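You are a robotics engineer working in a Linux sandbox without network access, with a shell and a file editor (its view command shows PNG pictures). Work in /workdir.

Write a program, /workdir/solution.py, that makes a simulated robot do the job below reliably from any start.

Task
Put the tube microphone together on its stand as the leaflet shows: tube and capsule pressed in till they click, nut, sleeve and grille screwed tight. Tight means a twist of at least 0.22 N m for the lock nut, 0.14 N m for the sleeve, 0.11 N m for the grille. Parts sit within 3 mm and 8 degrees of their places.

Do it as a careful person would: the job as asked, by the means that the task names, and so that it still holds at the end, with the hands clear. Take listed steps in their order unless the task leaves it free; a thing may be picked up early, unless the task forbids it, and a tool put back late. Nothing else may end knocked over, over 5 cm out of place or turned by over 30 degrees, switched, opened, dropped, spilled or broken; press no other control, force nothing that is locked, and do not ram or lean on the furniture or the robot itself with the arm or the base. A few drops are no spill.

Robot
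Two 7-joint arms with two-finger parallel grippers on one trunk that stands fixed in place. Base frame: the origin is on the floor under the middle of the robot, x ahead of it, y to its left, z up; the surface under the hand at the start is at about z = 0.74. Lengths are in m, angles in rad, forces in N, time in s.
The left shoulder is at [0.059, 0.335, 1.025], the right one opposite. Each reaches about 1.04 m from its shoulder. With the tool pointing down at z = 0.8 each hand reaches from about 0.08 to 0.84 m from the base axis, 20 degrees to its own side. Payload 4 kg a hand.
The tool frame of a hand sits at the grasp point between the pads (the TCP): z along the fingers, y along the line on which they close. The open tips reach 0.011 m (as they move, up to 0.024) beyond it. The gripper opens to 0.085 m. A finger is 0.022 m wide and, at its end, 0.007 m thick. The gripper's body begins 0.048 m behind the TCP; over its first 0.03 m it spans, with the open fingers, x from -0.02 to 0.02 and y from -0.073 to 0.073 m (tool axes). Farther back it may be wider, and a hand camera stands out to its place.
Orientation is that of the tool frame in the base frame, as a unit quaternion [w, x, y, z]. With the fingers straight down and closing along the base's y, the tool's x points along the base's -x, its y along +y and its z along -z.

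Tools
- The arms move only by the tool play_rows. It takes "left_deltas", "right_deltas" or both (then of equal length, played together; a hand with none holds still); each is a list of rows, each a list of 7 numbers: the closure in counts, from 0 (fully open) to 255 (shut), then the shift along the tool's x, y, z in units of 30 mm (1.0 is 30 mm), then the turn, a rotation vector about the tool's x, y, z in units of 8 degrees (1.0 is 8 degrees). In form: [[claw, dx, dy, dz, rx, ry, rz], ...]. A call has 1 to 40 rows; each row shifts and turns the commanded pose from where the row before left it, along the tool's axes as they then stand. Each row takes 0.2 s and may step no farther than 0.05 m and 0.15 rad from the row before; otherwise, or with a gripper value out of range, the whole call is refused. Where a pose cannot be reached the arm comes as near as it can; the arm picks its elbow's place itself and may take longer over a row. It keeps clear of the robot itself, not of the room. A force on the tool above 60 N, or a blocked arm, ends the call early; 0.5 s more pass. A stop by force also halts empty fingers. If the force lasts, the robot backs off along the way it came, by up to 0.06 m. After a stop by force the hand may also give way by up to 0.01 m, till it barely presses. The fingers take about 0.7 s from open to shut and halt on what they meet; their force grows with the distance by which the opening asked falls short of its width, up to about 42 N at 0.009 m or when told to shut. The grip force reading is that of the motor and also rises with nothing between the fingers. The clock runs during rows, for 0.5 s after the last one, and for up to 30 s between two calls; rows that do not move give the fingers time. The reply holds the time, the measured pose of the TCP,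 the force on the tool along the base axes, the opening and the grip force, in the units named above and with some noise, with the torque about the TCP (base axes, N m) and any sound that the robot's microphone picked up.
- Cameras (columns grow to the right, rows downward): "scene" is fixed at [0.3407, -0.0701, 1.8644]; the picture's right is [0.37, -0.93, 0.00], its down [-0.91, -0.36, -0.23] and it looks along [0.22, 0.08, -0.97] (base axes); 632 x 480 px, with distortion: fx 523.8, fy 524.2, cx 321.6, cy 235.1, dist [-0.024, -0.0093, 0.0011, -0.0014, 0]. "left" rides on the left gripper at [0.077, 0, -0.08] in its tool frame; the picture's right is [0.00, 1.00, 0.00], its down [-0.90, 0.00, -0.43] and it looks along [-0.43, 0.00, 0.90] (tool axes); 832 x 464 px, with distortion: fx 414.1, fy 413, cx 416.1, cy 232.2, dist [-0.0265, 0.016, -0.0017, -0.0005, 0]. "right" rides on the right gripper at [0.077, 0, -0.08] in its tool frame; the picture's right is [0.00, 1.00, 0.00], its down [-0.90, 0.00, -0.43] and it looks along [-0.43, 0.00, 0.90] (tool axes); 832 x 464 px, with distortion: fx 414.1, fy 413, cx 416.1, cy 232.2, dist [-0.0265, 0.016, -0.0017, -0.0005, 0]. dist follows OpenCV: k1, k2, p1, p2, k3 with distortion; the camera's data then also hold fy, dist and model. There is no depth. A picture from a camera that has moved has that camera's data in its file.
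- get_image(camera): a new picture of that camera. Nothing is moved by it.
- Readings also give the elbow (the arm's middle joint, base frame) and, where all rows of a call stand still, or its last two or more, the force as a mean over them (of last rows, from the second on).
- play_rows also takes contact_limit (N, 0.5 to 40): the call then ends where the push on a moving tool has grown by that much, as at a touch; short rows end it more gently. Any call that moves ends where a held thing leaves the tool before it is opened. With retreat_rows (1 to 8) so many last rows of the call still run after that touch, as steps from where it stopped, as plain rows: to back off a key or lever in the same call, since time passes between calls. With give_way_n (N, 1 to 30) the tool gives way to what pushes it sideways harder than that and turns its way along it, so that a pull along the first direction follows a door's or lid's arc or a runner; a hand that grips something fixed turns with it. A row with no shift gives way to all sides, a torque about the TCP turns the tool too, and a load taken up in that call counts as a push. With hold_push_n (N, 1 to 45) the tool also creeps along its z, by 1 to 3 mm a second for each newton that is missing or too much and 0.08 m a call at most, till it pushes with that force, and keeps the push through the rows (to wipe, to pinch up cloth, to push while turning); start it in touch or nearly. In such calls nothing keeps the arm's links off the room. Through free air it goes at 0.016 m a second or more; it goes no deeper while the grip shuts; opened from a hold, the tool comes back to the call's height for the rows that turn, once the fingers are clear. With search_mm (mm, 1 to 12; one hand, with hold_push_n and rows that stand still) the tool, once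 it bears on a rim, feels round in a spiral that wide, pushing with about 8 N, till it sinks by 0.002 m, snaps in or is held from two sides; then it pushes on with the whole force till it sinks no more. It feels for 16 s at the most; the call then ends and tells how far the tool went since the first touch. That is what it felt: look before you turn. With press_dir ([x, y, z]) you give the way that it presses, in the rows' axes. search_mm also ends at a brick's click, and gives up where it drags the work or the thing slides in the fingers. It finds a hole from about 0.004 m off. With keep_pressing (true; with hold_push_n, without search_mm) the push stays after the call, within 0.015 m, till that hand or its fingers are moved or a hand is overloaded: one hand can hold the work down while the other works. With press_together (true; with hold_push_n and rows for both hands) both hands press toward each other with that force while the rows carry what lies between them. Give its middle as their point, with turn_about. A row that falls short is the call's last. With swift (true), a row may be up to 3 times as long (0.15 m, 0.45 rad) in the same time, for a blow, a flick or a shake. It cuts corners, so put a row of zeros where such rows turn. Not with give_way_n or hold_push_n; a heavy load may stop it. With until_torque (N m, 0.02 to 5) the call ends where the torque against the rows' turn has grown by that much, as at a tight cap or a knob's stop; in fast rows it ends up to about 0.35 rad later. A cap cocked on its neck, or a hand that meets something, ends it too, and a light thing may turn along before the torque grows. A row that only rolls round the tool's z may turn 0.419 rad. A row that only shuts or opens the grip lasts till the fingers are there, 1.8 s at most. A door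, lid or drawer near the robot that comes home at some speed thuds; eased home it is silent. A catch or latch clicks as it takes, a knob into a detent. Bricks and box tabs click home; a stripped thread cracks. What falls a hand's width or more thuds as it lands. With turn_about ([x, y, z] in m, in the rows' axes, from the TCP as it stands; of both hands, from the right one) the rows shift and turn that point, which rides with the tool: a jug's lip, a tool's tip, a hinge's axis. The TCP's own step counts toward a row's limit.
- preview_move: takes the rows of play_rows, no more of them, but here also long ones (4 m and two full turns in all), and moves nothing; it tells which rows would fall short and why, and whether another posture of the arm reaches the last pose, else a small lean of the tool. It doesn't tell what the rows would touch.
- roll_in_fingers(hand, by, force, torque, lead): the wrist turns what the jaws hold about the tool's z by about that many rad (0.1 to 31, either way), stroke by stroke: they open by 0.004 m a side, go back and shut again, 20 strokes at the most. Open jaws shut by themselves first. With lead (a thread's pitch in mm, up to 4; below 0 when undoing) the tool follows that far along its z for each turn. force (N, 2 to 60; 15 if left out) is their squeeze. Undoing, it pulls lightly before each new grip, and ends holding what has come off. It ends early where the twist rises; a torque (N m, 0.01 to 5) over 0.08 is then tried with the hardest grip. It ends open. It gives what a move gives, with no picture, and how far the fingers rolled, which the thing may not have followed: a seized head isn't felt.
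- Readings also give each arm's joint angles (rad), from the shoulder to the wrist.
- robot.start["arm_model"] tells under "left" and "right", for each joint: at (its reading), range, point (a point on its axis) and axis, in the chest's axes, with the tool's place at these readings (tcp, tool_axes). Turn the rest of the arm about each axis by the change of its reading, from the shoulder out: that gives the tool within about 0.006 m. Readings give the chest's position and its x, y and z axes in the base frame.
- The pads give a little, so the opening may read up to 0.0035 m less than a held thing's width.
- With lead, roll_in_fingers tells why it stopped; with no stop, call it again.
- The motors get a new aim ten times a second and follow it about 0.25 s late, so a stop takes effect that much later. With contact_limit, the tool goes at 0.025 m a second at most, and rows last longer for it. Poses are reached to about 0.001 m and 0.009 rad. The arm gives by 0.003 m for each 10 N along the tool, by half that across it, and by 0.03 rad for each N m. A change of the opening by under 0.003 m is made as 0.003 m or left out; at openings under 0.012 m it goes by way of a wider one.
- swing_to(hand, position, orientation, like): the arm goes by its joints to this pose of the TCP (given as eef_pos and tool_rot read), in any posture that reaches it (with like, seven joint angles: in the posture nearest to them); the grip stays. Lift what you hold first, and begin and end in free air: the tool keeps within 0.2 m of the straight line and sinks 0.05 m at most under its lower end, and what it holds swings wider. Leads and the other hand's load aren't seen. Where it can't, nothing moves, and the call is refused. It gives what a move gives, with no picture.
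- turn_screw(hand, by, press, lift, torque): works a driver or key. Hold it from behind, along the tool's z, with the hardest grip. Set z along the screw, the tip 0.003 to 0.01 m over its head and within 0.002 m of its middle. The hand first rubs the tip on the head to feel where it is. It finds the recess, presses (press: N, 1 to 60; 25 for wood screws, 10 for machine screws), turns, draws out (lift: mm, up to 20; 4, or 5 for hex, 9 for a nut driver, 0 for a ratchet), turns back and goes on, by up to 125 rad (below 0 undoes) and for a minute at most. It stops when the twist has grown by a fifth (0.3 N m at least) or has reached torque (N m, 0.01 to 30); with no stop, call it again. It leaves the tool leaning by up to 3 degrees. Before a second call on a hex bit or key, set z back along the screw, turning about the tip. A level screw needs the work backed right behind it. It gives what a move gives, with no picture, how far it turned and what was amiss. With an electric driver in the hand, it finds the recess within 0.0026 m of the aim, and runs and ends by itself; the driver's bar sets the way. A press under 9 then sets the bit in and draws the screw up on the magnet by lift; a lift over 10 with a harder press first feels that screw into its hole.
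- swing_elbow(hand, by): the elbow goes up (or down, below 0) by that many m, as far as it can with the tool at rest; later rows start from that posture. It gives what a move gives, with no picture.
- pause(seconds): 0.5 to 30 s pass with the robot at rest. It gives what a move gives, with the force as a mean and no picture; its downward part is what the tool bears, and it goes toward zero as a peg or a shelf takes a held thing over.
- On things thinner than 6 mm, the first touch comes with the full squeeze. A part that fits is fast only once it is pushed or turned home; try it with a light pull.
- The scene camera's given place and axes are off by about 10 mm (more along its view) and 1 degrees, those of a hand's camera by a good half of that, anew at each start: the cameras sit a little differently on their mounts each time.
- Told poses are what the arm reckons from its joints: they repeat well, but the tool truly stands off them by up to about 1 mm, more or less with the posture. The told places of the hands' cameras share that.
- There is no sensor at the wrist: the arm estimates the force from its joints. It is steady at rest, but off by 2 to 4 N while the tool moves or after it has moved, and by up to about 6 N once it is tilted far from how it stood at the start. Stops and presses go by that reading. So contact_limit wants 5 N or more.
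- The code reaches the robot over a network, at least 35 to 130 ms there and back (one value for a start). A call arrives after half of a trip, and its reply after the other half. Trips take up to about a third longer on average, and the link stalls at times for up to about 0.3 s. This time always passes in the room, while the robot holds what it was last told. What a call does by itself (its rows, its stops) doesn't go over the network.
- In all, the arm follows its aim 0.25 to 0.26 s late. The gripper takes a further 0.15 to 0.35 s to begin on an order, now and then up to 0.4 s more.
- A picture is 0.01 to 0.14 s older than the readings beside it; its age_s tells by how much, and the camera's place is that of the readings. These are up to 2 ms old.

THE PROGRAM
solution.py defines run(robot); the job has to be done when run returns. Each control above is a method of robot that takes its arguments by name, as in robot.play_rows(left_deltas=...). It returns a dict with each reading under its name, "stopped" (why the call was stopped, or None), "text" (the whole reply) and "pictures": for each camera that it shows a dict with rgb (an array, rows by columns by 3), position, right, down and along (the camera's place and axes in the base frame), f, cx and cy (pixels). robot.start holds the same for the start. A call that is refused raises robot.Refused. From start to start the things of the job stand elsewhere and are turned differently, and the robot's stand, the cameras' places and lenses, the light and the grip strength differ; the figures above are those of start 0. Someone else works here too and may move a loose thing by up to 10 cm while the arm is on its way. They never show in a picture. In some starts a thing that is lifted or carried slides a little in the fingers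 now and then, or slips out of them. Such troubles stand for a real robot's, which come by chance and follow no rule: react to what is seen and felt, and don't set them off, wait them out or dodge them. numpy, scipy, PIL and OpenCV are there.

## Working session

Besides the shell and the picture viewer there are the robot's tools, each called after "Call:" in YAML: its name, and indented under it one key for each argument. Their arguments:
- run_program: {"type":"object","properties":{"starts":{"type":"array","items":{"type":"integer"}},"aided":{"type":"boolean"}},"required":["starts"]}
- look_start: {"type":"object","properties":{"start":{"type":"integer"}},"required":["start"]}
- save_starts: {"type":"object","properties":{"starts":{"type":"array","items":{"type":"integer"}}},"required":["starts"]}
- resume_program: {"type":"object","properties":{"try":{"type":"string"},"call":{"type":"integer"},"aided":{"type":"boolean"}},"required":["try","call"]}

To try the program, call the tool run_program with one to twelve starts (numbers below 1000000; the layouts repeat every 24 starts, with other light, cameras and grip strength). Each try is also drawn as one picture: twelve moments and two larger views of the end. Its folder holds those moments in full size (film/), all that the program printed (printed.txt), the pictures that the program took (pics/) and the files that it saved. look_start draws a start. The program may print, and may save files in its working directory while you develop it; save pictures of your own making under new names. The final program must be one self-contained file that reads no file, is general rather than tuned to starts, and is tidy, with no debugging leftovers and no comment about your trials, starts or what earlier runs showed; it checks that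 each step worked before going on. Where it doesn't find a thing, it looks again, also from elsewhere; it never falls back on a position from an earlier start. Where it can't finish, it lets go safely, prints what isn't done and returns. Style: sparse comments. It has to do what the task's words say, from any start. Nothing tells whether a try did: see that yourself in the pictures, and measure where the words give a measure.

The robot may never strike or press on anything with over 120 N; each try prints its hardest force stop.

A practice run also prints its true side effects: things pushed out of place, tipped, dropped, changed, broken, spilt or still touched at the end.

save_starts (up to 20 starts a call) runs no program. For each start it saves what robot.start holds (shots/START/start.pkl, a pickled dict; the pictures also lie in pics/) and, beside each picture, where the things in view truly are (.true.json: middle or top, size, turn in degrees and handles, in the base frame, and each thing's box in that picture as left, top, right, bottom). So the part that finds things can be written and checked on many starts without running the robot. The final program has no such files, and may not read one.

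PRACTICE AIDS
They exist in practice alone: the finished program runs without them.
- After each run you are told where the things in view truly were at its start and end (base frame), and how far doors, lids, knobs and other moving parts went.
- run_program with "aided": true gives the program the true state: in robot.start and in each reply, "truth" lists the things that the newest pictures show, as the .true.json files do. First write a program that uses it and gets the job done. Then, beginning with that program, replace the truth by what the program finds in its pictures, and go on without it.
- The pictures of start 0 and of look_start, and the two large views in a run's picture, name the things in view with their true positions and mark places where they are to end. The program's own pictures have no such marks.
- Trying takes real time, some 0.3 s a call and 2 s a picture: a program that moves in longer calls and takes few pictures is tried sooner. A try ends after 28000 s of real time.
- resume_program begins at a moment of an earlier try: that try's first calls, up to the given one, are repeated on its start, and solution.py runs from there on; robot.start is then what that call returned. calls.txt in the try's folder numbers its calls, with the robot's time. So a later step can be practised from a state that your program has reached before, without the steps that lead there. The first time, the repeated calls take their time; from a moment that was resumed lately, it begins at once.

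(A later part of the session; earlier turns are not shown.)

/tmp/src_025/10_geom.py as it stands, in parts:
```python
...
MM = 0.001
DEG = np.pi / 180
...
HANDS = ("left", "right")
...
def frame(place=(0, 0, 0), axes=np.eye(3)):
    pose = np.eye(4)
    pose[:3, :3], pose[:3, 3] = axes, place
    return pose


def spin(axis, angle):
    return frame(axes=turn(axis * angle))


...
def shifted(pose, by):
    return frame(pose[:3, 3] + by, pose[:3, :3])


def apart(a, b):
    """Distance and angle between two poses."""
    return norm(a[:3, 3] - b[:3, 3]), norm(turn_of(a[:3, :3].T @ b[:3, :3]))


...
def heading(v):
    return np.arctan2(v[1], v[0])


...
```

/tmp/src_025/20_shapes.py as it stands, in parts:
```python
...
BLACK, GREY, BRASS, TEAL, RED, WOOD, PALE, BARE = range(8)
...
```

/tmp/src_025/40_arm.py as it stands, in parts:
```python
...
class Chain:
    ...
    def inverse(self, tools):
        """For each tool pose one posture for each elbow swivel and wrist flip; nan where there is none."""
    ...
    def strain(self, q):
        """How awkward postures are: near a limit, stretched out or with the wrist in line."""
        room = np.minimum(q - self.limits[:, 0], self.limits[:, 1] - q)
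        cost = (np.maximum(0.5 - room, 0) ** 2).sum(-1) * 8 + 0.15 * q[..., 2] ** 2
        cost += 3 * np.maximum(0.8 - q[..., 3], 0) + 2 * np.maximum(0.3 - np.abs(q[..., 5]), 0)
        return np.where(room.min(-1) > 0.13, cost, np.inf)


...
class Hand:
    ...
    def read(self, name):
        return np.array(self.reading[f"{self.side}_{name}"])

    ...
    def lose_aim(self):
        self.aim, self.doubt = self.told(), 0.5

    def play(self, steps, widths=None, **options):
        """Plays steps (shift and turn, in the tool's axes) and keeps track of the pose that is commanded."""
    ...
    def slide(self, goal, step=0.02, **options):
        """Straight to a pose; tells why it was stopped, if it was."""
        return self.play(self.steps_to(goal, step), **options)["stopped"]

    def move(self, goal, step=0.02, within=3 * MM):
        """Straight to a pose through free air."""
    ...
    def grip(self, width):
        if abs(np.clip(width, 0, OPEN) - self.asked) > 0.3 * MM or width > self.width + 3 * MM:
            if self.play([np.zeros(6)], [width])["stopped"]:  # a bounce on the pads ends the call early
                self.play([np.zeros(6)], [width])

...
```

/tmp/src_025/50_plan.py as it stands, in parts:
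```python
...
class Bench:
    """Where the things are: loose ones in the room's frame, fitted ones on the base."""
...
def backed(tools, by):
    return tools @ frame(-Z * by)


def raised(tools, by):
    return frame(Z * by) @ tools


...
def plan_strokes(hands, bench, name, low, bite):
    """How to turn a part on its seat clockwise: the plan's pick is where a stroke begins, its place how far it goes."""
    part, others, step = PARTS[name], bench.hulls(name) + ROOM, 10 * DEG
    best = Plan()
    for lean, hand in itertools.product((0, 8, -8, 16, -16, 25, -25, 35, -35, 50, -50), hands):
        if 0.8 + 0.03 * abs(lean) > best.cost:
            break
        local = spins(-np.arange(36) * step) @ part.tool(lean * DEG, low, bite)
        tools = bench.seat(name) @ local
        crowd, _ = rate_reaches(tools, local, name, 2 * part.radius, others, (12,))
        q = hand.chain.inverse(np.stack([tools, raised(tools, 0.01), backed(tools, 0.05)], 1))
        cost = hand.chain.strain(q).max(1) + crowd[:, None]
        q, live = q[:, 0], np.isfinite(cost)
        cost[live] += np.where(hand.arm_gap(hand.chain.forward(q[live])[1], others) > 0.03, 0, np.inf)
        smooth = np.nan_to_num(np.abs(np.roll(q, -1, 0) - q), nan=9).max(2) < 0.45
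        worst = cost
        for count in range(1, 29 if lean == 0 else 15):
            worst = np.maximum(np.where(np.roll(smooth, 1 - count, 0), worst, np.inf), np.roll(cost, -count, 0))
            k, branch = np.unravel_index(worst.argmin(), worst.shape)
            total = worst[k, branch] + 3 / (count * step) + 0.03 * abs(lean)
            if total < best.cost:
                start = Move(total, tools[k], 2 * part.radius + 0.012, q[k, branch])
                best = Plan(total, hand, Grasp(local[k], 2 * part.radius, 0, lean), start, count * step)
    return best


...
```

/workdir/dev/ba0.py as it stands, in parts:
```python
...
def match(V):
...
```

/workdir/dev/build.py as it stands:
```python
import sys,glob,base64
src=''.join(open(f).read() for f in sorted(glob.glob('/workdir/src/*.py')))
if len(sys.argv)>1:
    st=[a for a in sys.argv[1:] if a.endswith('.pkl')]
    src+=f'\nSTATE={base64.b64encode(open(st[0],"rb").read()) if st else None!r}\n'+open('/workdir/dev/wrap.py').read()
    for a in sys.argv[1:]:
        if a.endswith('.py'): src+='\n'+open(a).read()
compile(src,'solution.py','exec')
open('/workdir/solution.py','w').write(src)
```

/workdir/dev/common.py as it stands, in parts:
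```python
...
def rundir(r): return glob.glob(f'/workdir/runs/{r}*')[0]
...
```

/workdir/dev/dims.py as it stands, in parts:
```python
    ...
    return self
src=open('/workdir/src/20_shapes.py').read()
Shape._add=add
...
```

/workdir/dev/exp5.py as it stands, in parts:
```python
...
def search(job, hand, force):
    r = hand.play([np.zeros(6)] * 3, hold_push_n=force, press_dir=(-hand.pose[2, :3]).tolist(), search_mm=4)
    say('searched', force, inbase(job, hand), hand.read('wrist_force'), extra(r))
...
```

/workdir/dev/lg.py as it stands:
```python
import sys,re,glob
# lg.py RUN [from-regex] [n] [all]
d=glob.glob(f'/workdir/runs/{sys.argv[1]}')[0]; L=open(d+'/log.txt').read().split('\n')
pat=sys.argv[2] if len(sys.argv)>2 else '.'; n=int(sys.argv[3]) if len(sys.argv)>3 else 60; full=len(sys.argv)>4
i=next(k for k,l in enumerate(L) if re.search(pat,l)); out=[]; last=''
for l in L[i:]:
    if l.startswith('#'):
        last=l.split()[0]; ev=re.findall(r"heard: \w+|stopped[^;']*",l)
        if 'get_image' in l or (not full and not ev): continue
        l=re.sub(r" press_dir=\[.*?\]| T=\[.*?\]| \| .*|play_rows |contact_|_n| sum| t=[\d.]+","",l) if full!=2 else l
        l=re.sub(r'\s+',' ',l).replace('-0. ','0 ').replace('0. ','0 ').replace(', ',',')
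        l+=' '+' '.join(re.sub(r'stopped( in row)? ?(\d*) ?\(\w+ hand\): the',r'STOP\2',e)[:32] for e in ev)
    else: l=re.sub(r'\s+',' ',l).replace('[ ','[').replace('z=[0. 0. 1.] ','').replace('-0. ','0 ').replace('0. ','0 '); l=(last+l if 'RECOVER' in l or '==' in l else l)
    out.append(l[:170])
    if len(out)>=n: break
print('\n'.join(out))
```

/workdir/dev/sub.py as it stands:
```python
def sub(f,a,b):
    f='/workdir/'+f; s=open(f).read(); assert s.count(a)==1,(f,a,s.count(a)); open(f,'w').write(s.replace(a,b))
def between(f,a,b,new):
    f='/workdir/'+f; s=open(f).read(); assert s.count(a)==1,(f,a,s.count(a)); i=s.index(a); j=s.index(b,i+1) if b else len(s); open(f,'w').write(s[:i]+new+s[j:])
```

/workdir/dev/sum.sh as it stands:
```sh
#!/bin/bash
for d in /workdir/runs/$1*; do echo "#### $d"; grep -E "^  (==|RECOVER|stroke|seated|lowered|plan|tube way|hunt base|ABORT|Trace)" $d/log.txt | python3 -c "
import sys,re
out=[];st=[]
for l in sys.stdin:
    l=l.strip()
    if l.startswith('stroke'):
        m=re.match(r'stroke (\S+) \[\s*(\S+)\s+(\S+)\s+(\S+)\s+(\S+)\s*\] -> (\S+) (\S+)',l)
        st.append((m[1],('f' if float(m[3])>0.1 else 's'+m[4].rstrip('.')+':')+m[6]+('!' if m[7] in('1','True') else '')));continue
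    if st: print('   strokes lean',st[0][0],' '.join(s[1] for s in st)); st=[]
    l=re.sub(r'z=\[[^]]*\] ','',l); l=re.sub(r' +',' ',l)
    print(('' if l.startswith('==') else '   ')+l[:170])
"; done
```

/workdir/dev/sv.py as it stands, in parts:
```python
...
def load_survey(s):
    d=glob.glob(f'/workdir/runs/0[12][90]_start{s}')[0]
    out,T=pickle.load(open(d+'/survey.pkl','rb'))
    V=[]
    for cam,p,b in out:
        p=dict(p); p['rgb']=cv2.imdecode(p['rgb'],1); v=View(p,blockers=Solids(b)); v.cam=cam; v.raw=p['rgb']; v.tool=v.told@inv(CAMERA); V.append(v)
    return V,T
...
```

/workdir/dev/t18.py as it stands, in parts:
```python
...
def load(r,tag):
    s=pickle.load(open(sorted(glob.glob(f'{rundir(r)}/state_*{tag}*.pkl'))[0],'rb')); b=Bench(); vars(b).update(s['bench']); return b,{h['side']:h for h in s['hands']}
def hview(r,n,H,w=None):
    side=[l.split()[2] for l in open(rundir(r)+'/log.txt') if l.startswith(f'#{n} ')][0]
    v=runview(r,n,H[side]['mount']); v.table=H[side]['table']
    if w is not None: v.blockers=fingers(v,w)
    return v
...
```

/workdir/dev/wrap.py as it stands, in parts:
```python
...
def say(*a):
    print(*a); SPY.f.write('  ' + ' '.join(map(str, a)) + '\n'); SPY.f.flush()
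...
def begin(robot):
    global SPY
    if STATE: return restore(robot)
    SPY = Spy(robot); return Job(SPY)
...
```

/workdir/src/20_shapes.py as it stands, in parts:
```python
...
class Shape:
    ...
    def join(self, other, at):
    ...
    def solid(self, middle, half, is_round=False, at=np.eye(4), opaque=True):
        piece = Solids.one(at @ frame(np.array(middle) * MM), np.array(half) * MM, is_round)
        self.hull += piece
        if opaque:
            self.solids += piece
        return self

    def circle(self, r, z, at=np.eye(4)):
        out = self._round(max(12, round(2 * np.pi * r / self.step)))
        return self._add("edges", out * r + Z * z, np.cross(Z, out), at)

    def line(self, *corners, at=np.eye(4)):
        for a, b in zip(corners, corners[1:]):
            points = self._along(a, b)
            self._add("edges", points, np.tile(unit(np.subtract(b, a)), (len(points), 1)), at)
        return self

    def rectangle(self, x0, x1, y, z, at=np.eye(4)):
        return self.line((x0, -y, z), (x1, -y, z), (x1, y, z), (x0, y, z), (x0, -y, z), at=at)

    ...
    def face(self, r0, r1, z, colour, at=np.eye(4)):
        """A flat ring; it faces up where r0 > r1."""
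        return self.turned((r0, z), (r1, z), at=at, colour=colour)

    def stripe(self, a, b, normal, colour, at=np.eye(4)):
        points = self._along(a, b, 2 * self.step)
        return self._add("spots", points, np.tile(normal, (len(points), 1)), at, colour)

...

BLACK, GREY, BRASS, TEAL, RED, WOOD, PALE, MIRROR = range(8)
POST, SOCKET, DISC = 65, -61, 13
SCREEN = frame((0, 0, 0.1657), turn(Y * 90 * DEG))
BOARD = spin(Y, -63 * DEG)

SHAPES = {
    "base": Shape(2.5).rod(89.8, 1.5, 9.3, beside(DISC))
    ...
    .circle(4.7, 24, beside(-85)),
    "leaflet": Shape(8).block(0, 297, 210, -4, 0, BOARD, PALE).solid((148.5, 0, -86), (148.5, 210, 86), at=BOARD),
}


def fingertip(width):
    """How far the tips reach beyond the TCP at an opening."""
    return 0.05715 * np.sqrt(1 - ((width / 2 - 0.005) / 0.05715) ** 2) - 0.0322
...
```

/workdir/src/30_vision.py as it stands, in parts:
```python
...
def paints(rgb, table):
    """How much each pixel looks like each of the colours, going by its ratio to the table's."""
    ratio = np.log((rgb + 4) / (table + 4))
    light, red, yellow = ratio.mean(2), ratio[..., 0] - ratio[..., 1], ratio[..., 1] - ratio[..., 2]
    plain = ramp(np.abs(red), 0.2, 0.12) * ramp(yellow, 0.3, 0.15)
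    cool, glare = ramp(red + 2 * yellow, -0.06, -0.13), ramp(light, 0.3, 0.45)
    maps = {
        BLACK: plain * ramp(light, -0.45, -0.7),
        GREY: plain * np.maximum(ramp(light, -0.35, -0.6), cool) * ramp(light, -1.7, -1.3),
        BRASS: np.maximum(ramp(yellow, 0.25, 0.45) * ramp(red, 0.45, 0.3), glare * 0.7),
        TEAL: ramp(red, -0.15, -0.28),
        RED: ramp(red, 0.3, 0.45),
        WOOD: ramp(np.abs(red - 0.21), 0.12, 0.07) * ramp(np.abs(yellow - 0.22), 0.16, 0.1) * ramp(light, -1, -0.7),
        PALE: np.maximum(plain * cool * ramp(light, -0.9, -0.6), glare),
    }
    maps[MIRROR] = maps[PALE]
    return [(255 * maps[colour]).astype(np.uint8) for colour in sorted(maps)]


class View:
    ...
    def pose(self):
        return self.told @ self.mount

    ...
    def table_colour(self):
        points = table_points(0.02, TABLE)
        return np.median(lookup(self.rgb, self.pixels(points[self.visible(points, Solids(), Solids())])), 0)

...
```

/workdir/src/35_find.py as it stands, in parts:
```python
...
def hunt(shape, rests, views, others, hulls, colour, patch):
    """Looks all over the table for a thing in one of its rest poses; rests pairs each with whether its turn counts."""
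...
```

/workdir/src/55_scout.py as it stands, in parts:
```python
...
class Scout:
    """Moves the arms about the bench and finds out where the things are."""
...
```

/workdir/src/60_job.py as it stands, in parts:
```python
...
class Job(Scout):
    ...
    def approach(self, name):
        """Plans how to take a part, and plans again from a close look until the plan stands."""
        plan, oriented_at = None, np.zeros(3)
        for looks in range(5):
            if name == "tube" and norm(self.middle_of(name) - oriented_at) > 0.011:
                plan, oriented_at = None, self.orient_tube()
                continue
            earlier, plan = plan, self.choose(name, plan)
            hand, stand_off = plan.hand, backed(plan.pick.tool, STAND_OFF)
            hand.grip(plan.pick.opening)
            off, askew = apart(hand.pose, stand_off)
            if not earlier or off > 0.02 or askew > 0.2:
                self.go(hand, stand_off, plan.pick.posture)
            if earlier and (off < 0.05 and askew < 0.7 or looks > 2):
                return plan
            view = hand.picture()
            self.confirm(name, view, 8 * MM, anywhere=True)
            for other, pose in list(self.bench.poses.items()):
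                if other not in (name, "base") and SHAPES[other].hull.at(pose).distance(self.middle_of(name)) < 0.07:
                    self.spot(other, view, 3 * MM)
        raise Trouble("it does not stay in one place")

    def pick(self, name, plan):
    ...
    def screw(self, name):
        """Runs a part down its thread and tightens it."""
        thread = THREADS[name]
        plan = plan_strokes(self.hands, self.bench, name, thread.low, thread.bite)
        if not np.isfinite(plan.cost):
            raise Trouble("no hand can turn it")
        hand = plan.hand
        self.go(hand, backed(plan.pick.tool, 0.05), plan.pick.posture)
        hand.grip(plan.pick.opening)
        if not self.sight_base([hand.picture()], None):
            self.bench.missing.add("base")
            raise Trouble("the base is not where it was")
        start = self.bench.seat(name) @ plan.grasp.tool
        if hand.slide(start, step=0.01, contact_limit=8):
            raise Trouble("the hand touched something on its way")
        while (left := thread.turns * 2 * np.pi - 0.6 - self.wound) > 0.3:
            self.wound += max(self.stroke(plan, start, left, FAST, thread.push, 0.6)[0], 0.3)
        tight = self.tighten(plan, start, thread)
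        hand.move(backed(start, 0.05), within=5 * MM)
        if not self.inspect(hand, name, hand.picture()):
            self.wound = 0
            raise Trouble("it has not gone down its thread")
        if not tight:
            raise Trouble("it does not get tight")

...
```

View /workdir/pics/a.png

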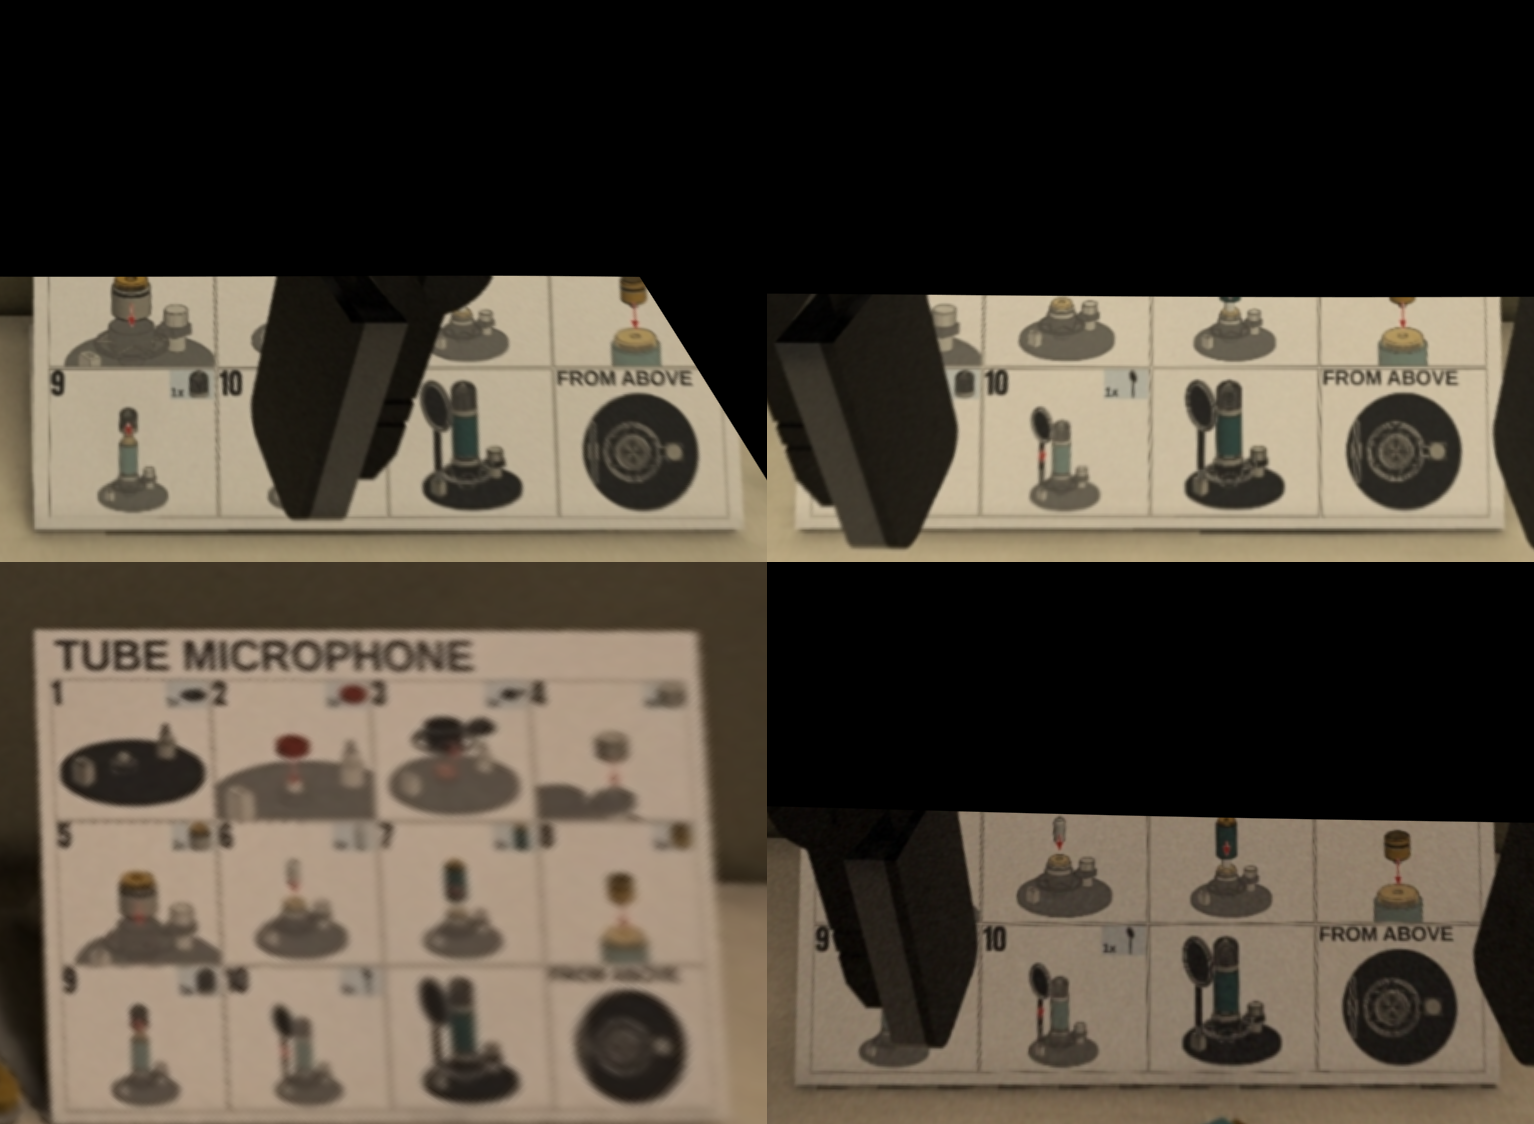

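```bash
cd /workdir/dev && python3 - <<'EOF'
from sub import *
sub('src/20_shapes.py','PALE, MIRROR = range(8)','PALE, MIRROR, BARE = range(9)')
sub('src/30_vision.py','''    maps[MIRROR] = maps[PALE]
''','''    maps[MIRROR], maps[BARE] = maps[PALE], 1 - maps[PALE]
''')
sub('src/20_shapes.py','''.solid((148.5, 0, -86), (148.5, 210, 86), at=BOARD),
}
''','''.solid((148.5, 0, -86), (148.5, 210, 86), at=BOARD)
    .rectangle(96, 185, 202, 0, BOARD).rectangle(7, 274, 101, 0, BOARD).line((7, 0, 0), (274, 0, 0), at=BOARD)
    .stripe((-10, -210, 0), (-10, 210, 0), Z, BARE).stripe((-30, -210, 0), (-30, 210, 0), Z, BARE)
    .stripe((-50, -210, 0), (-50, 210, 0), Z, BARE),
}
''')
sub('src/50_plan.py','''        q = hand.chain.inverse(np.stack([tools, raised(tools, 0.01), backed(tools, 0.05)], 1))
        cost = hand.chain.strain(q).max(1) + crowd[:, None]
        q, live = q[:, 0], np.isfinite(cost)
''','''        q = hand.chain.inverse(np.stack([tools, raised(tools, 0.01), backed(tools, 0.05)], 1))
        cost = hand.chain.strain(q).max(1) + crowd[:, None]
        q, backed_off, live = q[:, 0], q[:, 2], np.isfinite(cost)
''')
sub('src/50_plan.py','2 * part.radius + 0.012, q[k, branch])','2 * part.radius + 0.012, backed_off[k, branch])')
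sub('src/60_job.py','''        self.go(hand, backed(plan.pick.tool, 0.05), plan.pick.posture)
        hand.grip(plan.pick.opening)
''','''        hand.grip(plan.pick.opening)
        self.go(hand, backed(plan.pick.tool, 0.05), plan.pick.posture)
''')
EOF
cat > t41.py <<'EOF'
from t18 import *
import sv
R=pickle.load(open('sv_truth.pkl','rb'))
def go(tag,V,b,true):
    b.missing={'leaflet','grille','tube','nut','sleeve','ring','mount','body','capsule'}
    class J: bench=b
    t=time.time(); L=[]
    global best_of
    old=best_of
    def spy(s): L[:]=list(s); return old(s)
    best_of=spy; import t18,common; common.best_of=spy
    s=Scout.hunt(J,'leaflet',V,False); common.best_of=best_of=old
    far=[x.support*x.colour for x in L if x.pose is not None and apart(x.pose,s.pose)[0]>0.02]
    print(tag,(s.pose[:2,3]/MM).round(),round(heading(s.pose[:3,0])/DEG),true is not None and round(apart(s.pose,true)[0]/MM),round(s.support,2),round(s.colour,2),'next',round(max(far,default=0),2),f'{time.time()-t:.0f}s',flush=True)
for r in ('027_start260','027_start254','027_start256','027_start245','025_start30','025_start31','025_start36'):
    b,H=load(r,'ring'); N=[int(l.split()[0][1:]) for l in open(rundir(r)+'/log.txt') if l.startswith('#') and 'get_image' in l][:6]
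    go(r,[hview(r,n,H,0.085) for n in N],b,None)
for s in range(100,124):
    V,T=sv.load_survey(s); V=V[:6]; mounts,poses=R[s]; b=Bench(); b.poses=dict(poses)
    for side in HANDS:
        own=[v for v in V if v.cam==side]; tb=np.median([v.table_colour() for v in own],0)
        for v in own: v.mount=mounts[side]; v.table=tb
    go(s,V,b,poses['leaflet'])
EOF
python3 t41.py | paste - - 
```

```text
027_start260 [841. 196.] 0 False 0.45 0.93 next 0.27 3s	027_start254 [835.  97.] 0 False 0.33 0.92 next 0.19 5s
027_start256 [789.  95.] 0 False 0.37 0.94 next 0.24 6s	027_start245 [842. 145.] 0 False 0.49 0.91 next 0.12 5s
025_start30 [839.  94.] 0 False 0.4 0.95 next 0.23 4s	025_start31 [841.  95.] 0 False 0.38 0.91 next 0.28 5s
025_start36 [838.  86.] 1 False 0.35 0.93 next 0.24 5s	100 [809. 163.] 2 4 0.41 0.91 next 0.27 6s
101 [841. 145.] 0 4 0.38 0.94 next 0.28 5s	102 [842.  97.] 0 5 0.45 0.94 next 0.32 5s
103 [841.  93.] 0 5 0.41 0.93 next 0.27 6s	104 [818. 153.] -5 5 0.38 0.92 next 0.27 6s
105 [808. 102.] 0 4 0.4 0.96 next 0.27 6s	106 [791.  96.] 0 4 0.45 0.94 next 0.32 8s
107 [790.  96.] 0 3 0.39 0.94 next 0.28 6s	108 [839.  84.] 0 4 0.41 0.93 next 0.3 5s
109 [842.  96.] 0 4 0.37 0.96 next 0.24 6s	110 [833.  97.] 0 3 0.43 0.91 next 0.28 5s
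111 [778. 201.] 0 3 0.44 0.93 next 0.3 7s	112 [792.  95.] 0 4 0.42 0.94 next 0.3 7s
113 [840.  91.] 0 5 0.29 0.95 next 0.23 6s	114 [791.  94.] 0 3 0.41 0.93 next 0.3 6s
115 [792. 146.] 0 5 0.42 0.93 next 0.25 7s	116 [841. 194.] 0 4 0.47 0.94 next 0.36 5s
117 [834.  82.] 1 5 0.41 0.92 next 0.29 6s	118 [835. 117.] -1 4 0.45 0.93 next 0.32 5s
119 [790.  93.] 0 3 0.46 0.93 next 0.23 5s	120 [843.  95.] 0 6 0.43 0.94 next 0.28 5s
121 [836.  53.] -1 5 0.37 0.93 next 0.28 5s	122 [791. 146.] 0 4 0.51 0.93 next 0.25 5s
123 [842. 143.] 0 5 0.42 0.9 next 0.22 5s	
```

```bash
cd /workdir/dev && python3 - <<'EOF'
from sub import *
sub('src/20_shapes.py','''    .stripe((-50, -210, 0), (-50, 210, 0), Z, BARE),
''','''    .stripe((-50, -210, 0), (-50, 210, 0), Z, BARE).circle(35, 0, DRAWING).face(34, 2, 0, BLACK, DRAWING),
''')
sub('src/20_shapes.py','''BOARD = spin(Y, -63 * DEG)
''','''BOARD = spin(Y, -63 * DEG)
DRAWING = BOARD @ frame((0.046, -0.154, 0))
''')
EOF
python3 t41.py | paste - - ; cd ..; dev/sum.sh 027_start256; dev/sum.sh 027_start245
```

```text
027_start260 [841. 196.] 0 False 0.45 0.89 next 0.22 4s	027_start254 [834.  97.] 0 False 0.33 0.96 next 0.18 5s
027_start256 [789.  95.] 0 False 0.37 0.93 next 0.2 6s	027_start245 [842. 145.] 0 False 0.48 0.89 next 0.01 4s
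025_start30 [839.  94.] 0 False 0.39 0.94 next 0.22 4s	025_start31 [841.  95.] 0 False 0.38 0.91 next 0.2 5s
025_start36 [838.  86.] 1 False 0.34 0.94 next 0.17 4s	100 [809. 163.] 2 4 0.39 0.88 next 0.24 5s
101 [841. 144.] 0 4 0.39 0.91 next 0.12 4s	102 [842.  97.] 0 5 0.44 0.94 next 0.27 5s
103 [841.  93.] 0 5 0.41 0.91 next 0.24 5s	104 [818. 152.] -5 5 0.38 0.88 next 0.18 5s
105 [808. 103.] 0 4 0.41 0.93 next 0.14 5s	106 [791.  96.] 0 4 0.43 0.92 next 0.25 7s
107 [790.  96.] 0 3 0.38 0.93 next 0.12 5s	108 [839.  84.] 0 4 0.4 0.93 next 0.25 5s
109 [842.  96.] 0 4 0.36 0.95 next 0.21 6s	110 [833.  97.] 0 3 0.41 0.92 next 0.27 5s
111 [778. 201.] 0 3 0.41 0.89 next 0.22 7s	112 [792.  95.] 0 4 0.4 0.91 next 0.07 7s
113 [840.  91.] 0 5 0.29 0.94 next 0.2 5s	114 [791.  95.] 0 3 0.39 0.93 next 0.25 6s
115 [792. 146.] 0 5 0.43 0.92 next 0.11 8s	116 [841. 195.] 0 4 0.45 0.91 next 0.17 5s
117 [834.  82.] 1 5 0.41 0.92 next 0.26 5s	118 [835. 117.] -1 5 0.42 0.94 next 0.27 4s
119 [790.  94.] 0 3 0.44 0.92 next 0.08 6s	120 [843.  95.] 0 6 0.41 0.93 next 0.25 5s
121 [836.  53.] -1 5 0.37 0.93 next 0.25 5s	122 [791. 146.] 0 4 0.5 0.9 next 0.15 6s
123 [842. 143.] 0 5 0.41 0.89 next 0.19 6s	
#### /workdir/runs/027_start256
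== ring real 154s
   plan ring 1.1 left (-20, 0) direct open 52 1s
   plan ring 0.5 left (-20, 0) direct open 52 0s
   RECOVER the fingers did not shut on it
== ring real 167s
   plan ring 1.1 left (20, 0) direct open 52 1s
   plan ring 0.5 left (20, 0) direct open 52 1s
   lowered ring 0.2
   seated ring [-0.2 0.1 0.5] hx=-0.0 sup 0.47 col 0.94 1 False
== mount real 198s
   plan mount 0.8 left (0, 0) direct open 77 0s
   plan mount 0.3 left (0, 0) direct open 77 0s
   lowered mount 1.1
   seated mount [-0.2 -0.1 1. ] hx=-0.0 sup 0.34 col 0.93 1 False
== nut real 241s
   plan nut 0.7 left (0, 0) direct open 52 0s
   plan nut 0.2 left (0, 0) direct open 52 0s
   lowered nut 7.9
   seated nut [0.3 0.1 8.6] hx=-0.0 sup 0.53 col 0.95 1 False
   strokes lean 0 f4.89 f4.89 f4.89 f4.89 f4.89 f4.89 f4.89 f2.89 s5:0.62! s5:0.02! s5:0.3
   seated nut [ 0.1 -0.1 1.1] hx=0.0 sup 0.34 col 0.88 1 False
== body real 446s
   plan body 1.3 left (0, 0) direct open 70 1s
   plan body 0.7 left (0, 0) direct open 70 0s
   lowered body 20.6
   lowered body 20.6
   lowered body 0.7
   seated body [-0.2 0.2 1. ] hx=0.0 sup 0.32 col 0.96 1 False
== tube real 498s
   tube way kept [ 632.8 -236.6 750.5] hx=122.6
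   plan tube 5.3 right (120, 1) SHIFT open 29 1s
   plan tube 4.1 right (120, 1) SHIFT open 29 1s
   lowered tube -1.8
== tube real 532s
   tube way kept [ 615.1 -344. 750.6] hx=49.0
   plan tube 0.5 right (75, 0) direct open 45 0s
   plan tube -0.1 right (75, 0) direct open 45 0s
   lowered tube -2.3
   seated tube [ 0.2 -0.1 -2.3] hx=-0.0 sup 0.74 col 0.81 1 False
== sleeve real 572s
   plan sleeve 0.7 right (75, 0) direct open 70 0s
   plan sleeve 3.4 right (-75, 0) direct open 70 1s
   plan sleeve 0.9 right (75, 0) direct open 70 0s
   plan sleeve 0.1 right (75, 0) direct open 70 0s
   RECOVER it could not be lifted: stopped in row 7 (right hand): the held thing left the tool; the commanded pose is now the measured one
== sleeve real 602s
   plan sleeve 0.8 right (75, 0) direct open 70 0s
   plan sleeve 0.1 right (75, 0) direct open 70 0s
   lowered sleeve 3.0
   seated sleeve [-0.4 -0.1 2.5] hx=-0.1 sup 0.65 col 0.86 1 False
   strokes lean 0 f4.89 f4.89 f4.89 f3.59 s18:0.39! s18:0.11! s18:0.3
   seated sleeve [-0.4 0.9 -0.3] hx=0.0 sup 0.38 col 0.93 1 False
== capsule real 788s
   plan capsule 0.9 left (75, 0) direct open 48 0s
   plan capsule 0.4 left (75, 0) direct open 48 0s
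   lowered capsule 1.3
   seated capsule [0.1 0.1 1.1] hx=0.0 sup 0.46 col 0.90 1 False
   lowered None -1.9
   seated capsule [-0.1 0.2 -0.9] hx=0.0 sup 0.37 col 0.96 1 False
== grille real 852s
   plan grille 1.5 left (90, 0) direct open 70 0s
   plan grille 0.5 left (90, 0) direct open 70 0s
   lowered grille 2.8
   seated grille [ 0. -0.9 3.1] hx=-0.0 sup 0.45 col 0.96 1 False
   strokes lean 0 f4.89 f4.89 f4.89 f3.59 s17:0.53! s17:0.1! s17:0.3
   seated grille [0.1 0.3 0.4] hx=-0.0 sup 0.46 col 0.85 1 False
== filter real 1007s
   plan filter 1.3 left (75, 0) direct open 36 3s
   plan filter 0.2 left (75, 0) direct open 36 0s
   lowered filter 21.8
   lowered filter 22.0
   seated filter [-0. -0.4 0.5] hx=-1.7 sup 0.28 col 0.90 1 False
   RECOVER None
#### /workdir/runs/027_start245
== ring real 148s
   plan ring 0.9 left (10, 0) direct open 52 1s
   plan ring 0.2 left (10, 0) direct open 52 0s
   lowered ring -0.2
   seated ring [-0.2 0.1 0.7] hx=-0.0 sup 0.53 col 0.94 1 False
== mount real 177s
   plan mount 0.7 left (10, 0) direct open 77 0s
   plan mount 0.2 left (10, 0) direct open 77 0s
   lowered mount 0.9
   seated mount [-0.2 -0.2 0.5] hx=-0.1 sup 0.46 col 0.93 1 False
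== nut real 230s
   plan nut 0.6 left (0, 0) direct open 52 0s
   plan nut 0.1 left (0, 0) direct open 52 0s
   lowered nut 8.5
   seated nut [-0.3 0. 9.2] hx=-0.0 sup 0.47 col 0.22 1 False
   strokes lean 0 f4.89 f4.89 f4.89 f4.89 f4.89 f4.89 f4.89 f2.89 s5:0.55! s5:0.24! s5:0.3
   seated nut [ 0.1 -0.4 0.7] hx=-0.0 sup 0.40 col 0.80 1 False
== body real 439s
   plan body 1.3 left (-10, 0) direct open 70 1s
   plan body 0.6 left (-10, 0) direct open 70 0s
   lowered body 20.5
   lowered body 18.7
   lowered body 0.3
   seated body [-0.5 -0.2 0.6] hx=-0.0 sup 0.54 col 0.96 1 False
== tube real 489s
   tube way kept [477.2 153.6 750.4] hx=-172.5
   plan tube 0.5 left (75, 0) direct open 45 0s
   plan tube 0.1 left (75, 0) direct open 45 0s
   lowered tube -0.6
   seated tube [-0.3 0.5 -1.4] hx=0.0 sup 0.70 col 0.84 1 False
== sleeve real 539s
   plan sleeve 2.0 right (90, 0) direct open 70 1s
   plan sleeve 1.0 right (90, 0) direct open 70 0s
   lowered sleeve 3.1
   seated sleeve [-1.2 0.2 2.6] hx=-0.1 sup 0.56 col 0.90 1 False
   strokes lean 16 f2.09 f2.09 f2.09 f2.09 f2.09 f2.09 f2.09 f2.09 f1.49 s18:0.72! s18:0.05! s18:0.3
   seated sleeve [-0.7 -0. 0.1] hx=0.0 sup 0.45 col 0.95 1 False
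== capsule real 754s
   plan capsule 1.3 right (75, 0) direct open 48 0s
   plan capsule 0.5 right (75, 0) direct open 48 0s
   lowered capsule 0.5
   seated capsule [0.1 0. 0.7] hx=0.0 sup 0.44 col 0.92 1 False
   lowered None 2.0
   seated capsule [-0. 0.1 -1. ] hx=0.0 sup 0.39 col 0.89 1 False
== grille real 821s
   plan grille 0.6 left (75, 0) direct open 70 0s
   plan grille 0.0 left (75, 0) direct open 70 0s
   lowered grille 4.0
   seated grille [-0.5 0.5 3.7] hx=-0.0 sup 0.58 col 0.93 1 False
   strokes lean 25 f2.09 f2.09 f2.09 f2.09 f2.09 f2.09 f2.09 f2.09 f1.49 s17:0.35! s17:0.15! s17:0.3
   seated grille [ 0. -0.1 0.8] hx=-0.0 sup 0.26 col 0.91 1 False
== filter real 1023s
   plan filter 7.0 right (75, 0) direct open 36 8s
   plan filter 5.6 right (75, 0) direct open 36 8s
   lowered filter 21.1
   lowered filter 21.0
   seated filter [ 0.3 0.2 -0.7] hx=0.9 sup 0.48 col 0.90 1 False
   RECOVER None
```

```bash
cd /workdir && python3 dev/lg.py 027_start256 "== ring" 22 all | cut -c1-150 | grep -v swing_to; for s in 256 245; do python3 dev/lg.py 027_start$s "== body" 52 all | cut -c1-140 | grep -v swing_to | tail -n +6 | sed '/== tube/,$d'; done
```

```text
 == ring real 154s
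 plan ring 1.1 left (-20, 0) direct open 52 1s
#34 1 rows claw 99 [0 0 0 0 0 0.] pos=[0.3971,-0.0046,0.849] F=[2.0,1.2,0.0] w=0.0525 g=0.0 
 hunt ring [823.7 427.1 740 ] z=[0 0 1.] hx=-0.0 sup 0.54 col 0.96
 spot ring [823.7 427.1 740 ] z=[0 0 1.] hx=-0.0 moved [4.3 -7.1 0 ] 0.0 sup 0.54 col 0.96 [0.54]
 plan ring 0.5 left (-20, 0) direct open 52 0s
#38 3 rows claw 99 [-0.01 -0.28 1.33 0 0 0 ] limit=10 pos=[0.8079,0.4168,0.8062] F=[0.6,-0.4,0.1] w=0.0525 g=0.0 
 spot ring [824.7 427.1 740 ] z=[0 0 1.] hx=-0.0 moved [1. 0 0.] 0.0 sup 0.41 col 0.96 [0.41]
#40 5 rows claw 99 [-0.03 -0.02 1.34 0 0 0 ] limit=8 pos=[0.8209,0.4243,0.7685] F=[0.5,0.2,0.8] w=0.0525 g=0.0 
#41 1 rows claw 183 [0 0 0 0 0 0.] pos=[0.8205,0.4242,0.7693] F=[0.5,0.2,0.6] w=0.0244 g=0.0 
#42 1 rows claw 99 [0 0 0 0 0 0.] pos=[0.8205,0.4242,0.7693] F=[0.5,0.2,0.7] w=0.0522 g=0.1 
#42 RECOVER the fingers did not shut on it
#43 3 rows claw 99 [0 0.01 -1.68 0.03 0 -0.01] limit=15 pos=[0.8059,0.4162,0.8165] F=[0.4,0.1,-0.8] w=0.0522 g=0.0 
#44 pause seconds=0.5 
#44 == ring real 167s
 plan ring 1.1 left (20, 0) direct open 52 1s
 hunt ring [824.4 426.8 740 ] hx=0.0 sup 0.46 col 0.94
 spot ring [824.4 426.8 740 ] z=[0 0 1.] hx=-0.0 moved [-0.3 -0.2 0 ] 0.0 sup 0.47 col 0.94 [0.47]
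 plan ring 0.5 left (20, 0) direct open 52 1s
 plan body 0.7 left (0, 0) direct open 70 0s
#136 2 rows claw 45 [ 0.03 -0.04 1.33 0 0 0 ] limit=10 pos=[0.6529,0.3822,0.8262] F=[0.2,1.2,0.2] w=0.0699 g=0.0 
 spot body [651.9 382.6 740.2] z=[0 0 1.] hx=-0.0 moved [0.1 0.2 0 ] 0.0 sup 0.37 col 0.97 [0.37]
#138 4 rows claw 45 [0 0.01 1.33 0 0 0 ] limit=8 pos=[0.6529,0.3828,0.7864] F=[-0.8,-1.1,0.7] w=0.0699 g=0.0 
#139 1 rows claw 153 [0 0 0 0 0 0.] pos=[0.6527,0.3829,0.7864] F=[-0.8,-1.2,0.7] w=0.0451 g=40.8 
#140 7 rows claw 153 [ 0.01 0.02 -1.67 0.01 0.03 0 ] limit=30 pos=[0.6532,0.3829,0.8363] F=[-0.5,0.1,-1.7] w=0.0451 g=40.7 
 held body slid [-0.2 0.2 0 ] turned [0 0 -0.] sup [0.42 0.41]
 base moved [-0.2 -0.9 0 ] -0.0 sup [0.47 0.53 0.48] [0 0.1 36. ] 
 held body slid [0.1 0 -0.1] turned [0 0 -0.] sup [0.45 0.44]
 base moved [0 0.3 -0.1] 0.0 sup [0.39 0.34 0.35] [0.1 0.1 36. ] 
#145 3 rows claw 153 [ 0 0 0.94 0 0 0 ] limit=10 pos=[0.4801,0.044,0.8583] F=[-0.8,0.2,-0.5] w=0.0451 g=41.3 
 held body slid [0 0 -0.] turned [0 0 0.] sup [0.42 0.43]
 base moved [0.2 0.3 -0.1] -0.0 sup [0.38 0.47 0.31] [0.1 0.1 36. ] 
#147 1 rows claw 153 [ 0.01 0.01 0.3 0 0 0 ] limit=10 pos=[0.4801,0.0437,0.8498] F=[-0.3,0.4,-0.7] w=0.0451 g=40.5 
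#148 21 rows claw 153 [0 0 1. 0 0 0.] limit=6 pos=[0.4802,0.0439,0.8463] F=[-0.8,1.1,1.0] w=0.0451 g=41.0 STOP7 force on the tool changed  s
 lowered body 20.6
 held body slid [0 0 0.] turned [0 0 -0.] sup [0.43 0.42]
#150 18 rows claw 153 [ 0.01 0 0.89 0 0.05 0 ] limit=9 pos=[0.4801,0.0439,0.8463] F=[-0.9,1.0,1.2] w=0.0451 g=41.0 STOP5 force on the tool c
 lowered body 20.6
#151 3 rows claw 153 [ 0.01 0.01 -1.35 0.04 0.04 -0.01] limit=10 pos=[0.4811,0.0441,0.8866] F=[-1.2,1.2,-2.2] w=0.0451 g=40.2 
 held body slid [-0.1 0 0.1] turned [0 0 0.] sup [0.4 0.4]
 base moved [-0.1 -0.3 0.1] -0.0 sup [0.5 0.55 0.46] [0.1 0.2 36. ] 
 held body slid [0.1 0 -0.1] turned [0 0 0.] sup [0.45 0.45]
 base moved [-0.1 0.3 -0.1] 0.0 sup [0.42 0.43 0.36] [0.1 0.2 36. ] 
#156 3 rows claw 153 [ 0 0 0.94 0 0 0 ] limit=10 pos=[0.4798,0.0445,0.8583] F=[0.5,0.2,-1.0] w=0.0451 g=40.9 
 held body slid [0 0 -0.] turned [0 0 -0.] sup [0.42 0.43]
 base moved [0 -0.1 -0.1] 0.0 sup [0.43 0.5 0.36] [0.1 0.2 36. ] 
#158 1 rows claw 153 [0 0 0.3 0 0 0 ] limit=10 pos=[0.4802,0.0442,0.8499] F=[0.7,-0.2,-1.3] w=0.0451 g=40.5 
#159 21 rows claw 153 [0 0 1. 0 0 0.] limit=6 pos=[0.4804,0.0445,0.8264] F=[1.2,0.4,0.4] w=0.0451 g=40.1 STOP20 force on the tool changed st
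 lowered body 0.7
#160 1 rows claw 75 [0 0 0 0 0 0.] pos=[0.4804,0.0446,0.8264] F=[1.0,0.5,0.2] w=0.0603 g=0.0 
#161 3 rows claw 75 [ 0 0 -1.67 0 0 0 ] limit=10 pos=[0.4801,0.0441,0.8767] F=[0.0,0.2,-0.4] w=0.0603 g=0.0 
 seated body [-0.2 0.2 1. ] z=[-0.002 0 1. ] hx=0.0 sup 0.32 col 0.96 1 False
#163 pause seconds=0.5 
 spot tube [478.4 154.1 750.3] z=[0.994 0.11 0 ] hx=-172.4 moved [-1.1 0.6 0 ] 0.6 sup 0.63 col 0.85 [0.63]
 plan body 0.6 left (-10, 0) direct open 70 0s
#130 2 rows claw 45 [0 0.02 1.33 0 0 0 ] limit=10 pos=[0.5327,0.2305,0.8273] F=[-1.4,0.4,-1.3] w=0.0708 g=0.1 
 spot body [534.3 221.2 740.4] z=[0 0 1.] hx=0.0 moved [0.2 0 0.2] 0.0 sup 0.50 col 0.97 [0.5]
#132 4 rows claw 45 [0 0.01 1.33 0 0 0 ] limit=8 pos=[0.5347,0.2233,0.7873] F=[-1.0,0.8,-0.2] w=0.0708 g=0.1 
#133 1 rows claw 45 [0 0 0 0 0 0.] limit=10 pos=[0.5349,0.2231,0.7878] F=[-1.1,0.7,-0.1] w=0.0708 g=0.3 
#134 1 rows claw 153 [0 0 0 0 0 0.] pos=[0.5349,0.2231,0.7879] F=[-1.2,0.2,-0.3] w=0.046 g=44.8 
#135 7 rows claw 153 [-0.3 0 -1.63 0.01 -0.01 -0.01] limit=30 pos=[0.535,0.2232,0.8374] F=[-1.1,0.9,-2.6] w=0.046 g=44.1 
 held body slid [0 0 -0.3] turned [0 0 0.] sup [0.39 0.47]
 base moved [0.1 0.2 -0.2] -0.0 sup [0.47 0.52 0.42] [-0.3 0 36. ] 
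 held body slid [0 0 -0.] turned [0 0 0.] sup [0.5 0.38]
 base moved [0.1 -0.1 -0.3] -0.0 sup [0.45 0.45 0.37] [-0.4 0.1 36. ] 
#140 3 rows claw 153 [ 0.16 0.01 0.93 0 0 0 ] limit=10 pos=[0.7241,0.1502,0.8605] F=[-1.3,-0.2,-3.4] w=0.046 g=44.9 
 held body slid [0 0 -0.1] turned [0 0 0.] sup [0.47 0.43]
 base moved [0 0 0.1] -0.0 sup [0.43 0.43 0.35] [-0.4 0.1 36. ] 
#142 1 rows claw 153 [ 0.05 0 0.29 0 0 0 ] limit=10 pos=[0.7241,0.1505,0.8513] F=[-1.3,-0.4,-2.4] w=0.046 g=44.7 
#143 21 rows claw 153 [0.17 0 0.98 0 0 0 ] limit=6 pos=[0.7241,0.1502,0.8482] F=[-1.0,1.5,-0.9] w=0.046 g=44.9 STOP7 force on the tool chang
 lowered body 20.5
 held body slid [0 0 0.] turned [0 0 0.] sup [0.45 0.42]
#145 18 rows claw 153 [ 0.15 -0.01 0.87 0.03 -0.02 0.03] limit=9 pos=[0.724,0.1503,0.8464] F=[-2.2,-0.3,-2.3] w=0.046 g=44.5 STOP6 force on 
 lowered body 18.7
#146 3 rows claw 153 [-0.25 -0.01 -1.39 0.03 -0.02 0.03] limit=10 pos=[0.7238,0.1503,0.8902] F=[-2.9,0.9,-2.4] w=0.046 g=45.0 
 held body slid [0.3 0 0 ] turned [0 0.7 0 ] sup [0.5 0.46]
 base moved [0 0.2 0 ] -0.0 sup [0.51 0.55 0.42] [-0.4 0.2 36. ] 
 held body slid [0 0 -0.] turned [0 0 0.] sup [0.44 0.39]
 base moved [0 -0.1 0 ] 0.0 sup [0.45 0.44 0.35] [-0.4 0.2 36. ] 
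#151 3 rows claw 153 [ 0.17 0 0.92 0 0 0 ] limit=10 pos=[0.7237,0.1503,0.8603] F=[-1.8,1.7,-1.1] w=0.046 g=44.5 
 held body slid [0 0 -0.] turned [0 0 -0.] sup [0.48 0.55]
 base moved [0 -0.1 0 ] -0.0 sup [0.42 0.41 0.33] [-0.4 0.2 36. ] 
#153 1 rows claw 153 [ 0.05 0 0.3 0 0 0 ] limit=10 pos=[0.7232,0.1504,0.8507] F=[-1.5,2.1,-2.7] w=0.046 g=44.6 
#154 1 rows claw 153 [-0.01 0.01 -0.01 0 0 0 ] limit=10 pos=[0.7232,0.1502,0.8515] F=[-1.5,2.2,-2.7] w=0.046 g=44.6 
#155 21 rows claw 153 [ 0.19 0 0.99 0 0 0 ] limit=6 pos=[0.7242,0.1502,0.8279] F=[-1.4,-0.2,0.1] w=0.046 g=44.2 STOP20 force on the tool cha
 lowered body 0.3
#156 1 rows claw 75 [0 0 0 0 0 0.] pos=[0.7242,0.1502,0.8279] F=[-1.6,-0.1,0.1] w=0.06 g=0.0 
#157 3 rows claw 75 [ 0 0 -1.67 0 0 0 ] limit=10 pos=[0.7209,0.1597,0.8779] F=[-2.8,0.5,-0.8] w=0.06 g=0.0 
 seated body [-0.5 -0.2 0.6] z=[-0.001 -0.002 1. ] hx=-0.0 sup 0.54 col 0.96 1 False
#159 pause seconds=0.5 
```

```bash
cd /workdir && for d in runs/0[12]*; do [ -f $d/log.txt ] || continue; python3 - $d <<'EOF'
import sys,re
L=open(sys.argv[1]+'/log.txt').read().split('\n'); out={}
last=None
for l in L:
    if l.startswith('#') and 'pos=' in l:
        last=eval(re.search(r'pos=(\[.*?\])',l)[1])
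        if 'search_mm' in l and out: out[cur].append('S(%.1f,%.1f,%.1f)'%tuple(1000*(a-b) for a,b in zip(last,first[cur])))
    m=re.match(r'\s+lowered (\w+) (\S+)',l)
    if m:
        cur=m[1]
        if cur not in out: out[cur]=[]; first=dict(globals().get('first',{}),**{cur:last})
        out[cur].append('%s@(%.1f,%.1f)'%(m[2],*[1000*(a-b) for a,b in zip(last[:2],first[cur])]))
for k in ('body','sleeve','grille'):
    if k in out: print(sys.argv[1][5:],k,' '.join(out[k])[:200].replace('@(0.0,0.0)',''))
EOF
done
```

```text
022_start18 body 1.1
022_start18 sleeve 3.7
022_start18 grille 4.2
023_start0 body 0.9
023_start0 sleeve 4.2
023_start0 grille 3.1
024_start0 sleeve 4.0
024_start0 grille 3.2
025_start30 body 19.9 16.0@(-0.4,-0.1) 15.9@(0.2,-0.7) 15.8@(0.3,-0.9) 15.9@(3.6,0.3) 15.8@(0.7,2.1) 15.8@(-1.6,0.4) -4.1@(-1.7,-1.7)
025_start30 sleeve 3.7
025_start30 grille 3.7
025_start31 body 19.7 19.7 0.9@(0.1,-4.5)
027_start245 body 20.5 18.7@(-0.1,0.1) 0.3@(0.1,0.0)
027_start245 sleeve 3.1
027_start245 grille 4.0
027_start254 body 0.9
027_start254 sleeve 6.0 5.8@(0.1,0.2) 5.6@(0.8,0.2)
027_start256 body 20.6 20.6@(-0.1,0.0) 0.7@(0.2,0.6)
027_start256 sleeve 3.0
027_start256 grille 2.8
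```

```bash
cd /workdir && ls runs/027_start256/*.pkl | tr '\n' ' '; for r in 027_start256 027_start245 025_start30; do for p in sleeve capsule grille filter; do echo -n "$r $p: "; python3 dev/lg.py $r "== $p" 400 | grep -m1 "plan" | cut -d' ' -f5-7 | tr '\n' ' '; python3 dev/lg.py $r "== $p" 400 | grep -m3 "base moved" | sed 's/.*sup //; s/\] \[.*/]/' | tr '\n' ' '; echo; done; done
cat > dev/x_body.py <<'EOF'
def run(robot):
    job = begin(robot); h = job.hands[0]; h.asked = 0.034; h.lose_aim()
    home = h.pose.copy()
    def go(off):
        h.move(raised(h.pose, home[2, 3] + 0.023 - h.pose[2, 3]))
        h.move(shifted(home, np.r_[off, 23] * MM), within=0.5 * MM)
        at = (h.pose[:2, 3] - home[:2, 3]) / MM
        h.slide(shifted(home, np.r_[off, -4] * MM), step=0.0015, contact_limit=6)
        return at
    for off in [(0, 0), (1, 0), (-1, 0), (0, 1), (0, -1), (2, 0), (-2, 0), (0, 2), (0, -2), (3, 0), (0, -3)]:
        at = go(off); z = (h.pose[2, 3] - home[2, 3]) / MM
        line = f'{off} at {at.round(1)} z {z:.1f}'
        if z > 8:
            r = h.play([np.zeros(6)] * 3, hold_push_n=9, press_dir=(-h.pose[2, :3]).tolist(), search_mm=3)
            line += f' search -> {((h.pose[:3, 3] - home[:3, 3]) / MM).round(1)} ' + ' '.join(l for l in r['text'].split('\n') if not l.startswith(('left_', 'right_', 'time', 'chest')))[:260]
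        say(line)
EOF
python3 dev/build.py $(ls runs/027_start256/state_*_body.pkl) dev/x_body.py
```

```text
runs/027_start256/state_033_ring.pkl runs/027_start256/state_044_ring.pkl runs/027_start256/state_063_mount.pkl runs/027_start256/state_083_nut.pkl runs/027_start256/state_132_body.pkl runs/027_start256/state_163_tube.pkl runs/027_start256/state_183_tube.pkl runs/027_start256/state_208_sleeve.pkl runs/027_start256/state_226_sleeve.pkl runs/027_start256/state_281_capsule.pkl runs/027_start256/state_318_grille.pkl runs/027_start256/state_366_filter.pkl 027_start256 sleeve: right (75, 0) [0.39 0.41 0 ] [0.71 0.39 0.03] [0.38 0.13 0 ] 
027_start256 capsule: left (75, 0) [0.58 0.62 0.69] [0.6 0.56 0.69] [0.59 0.53 0.68] 
027_start256 grille: left (90, 0) [0.34 0.38 0 ] [0.14 0.33 0 ] [0.2 0.33 0 ] 
027_start256 filter: left (75, 0) [0.39 0.42]  [0.39 0.43]  [0.4 0.58]  
027_start245 sleeve: right (90, 0) [0 0 0.] [0.24 0 0 ] [0.51 0 0 ] 
027_start245 capsule: right (75, 0) [0.61 0.66 0.65] [0.61 0.5 0.65] [0.61 0.13 0.64] 
027_start245 grille: left (75, 0) [0.45 0.49 0.25] [0.46 0.22 0.27] [0.47 0.36 0.26] 
027_start245 filter: right (75, 0) [0.3 0.34]  [0.33 0.46]  [0.35 0.51]  
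025_start30 sleeve: left (75, 0) [0.34 0.43 0 ] [0.33 0.07 0 ] [0.62 0.33 0 ] 
025_start30 capsule: right (105, 0) [0.62 0.66 0.63] [0.59 0.33 0.61] [0.59 0.45 0.61] 
025_start30 grille: left (75, 0) [0.37 0.41 0.24] [0.38 0.21 0.27] [0.36 0.38 0.04] 
025_start30 filter: left (75, 0) [0.27 0.33]  [0.3 0.26]  [0.29 0.23]  
```

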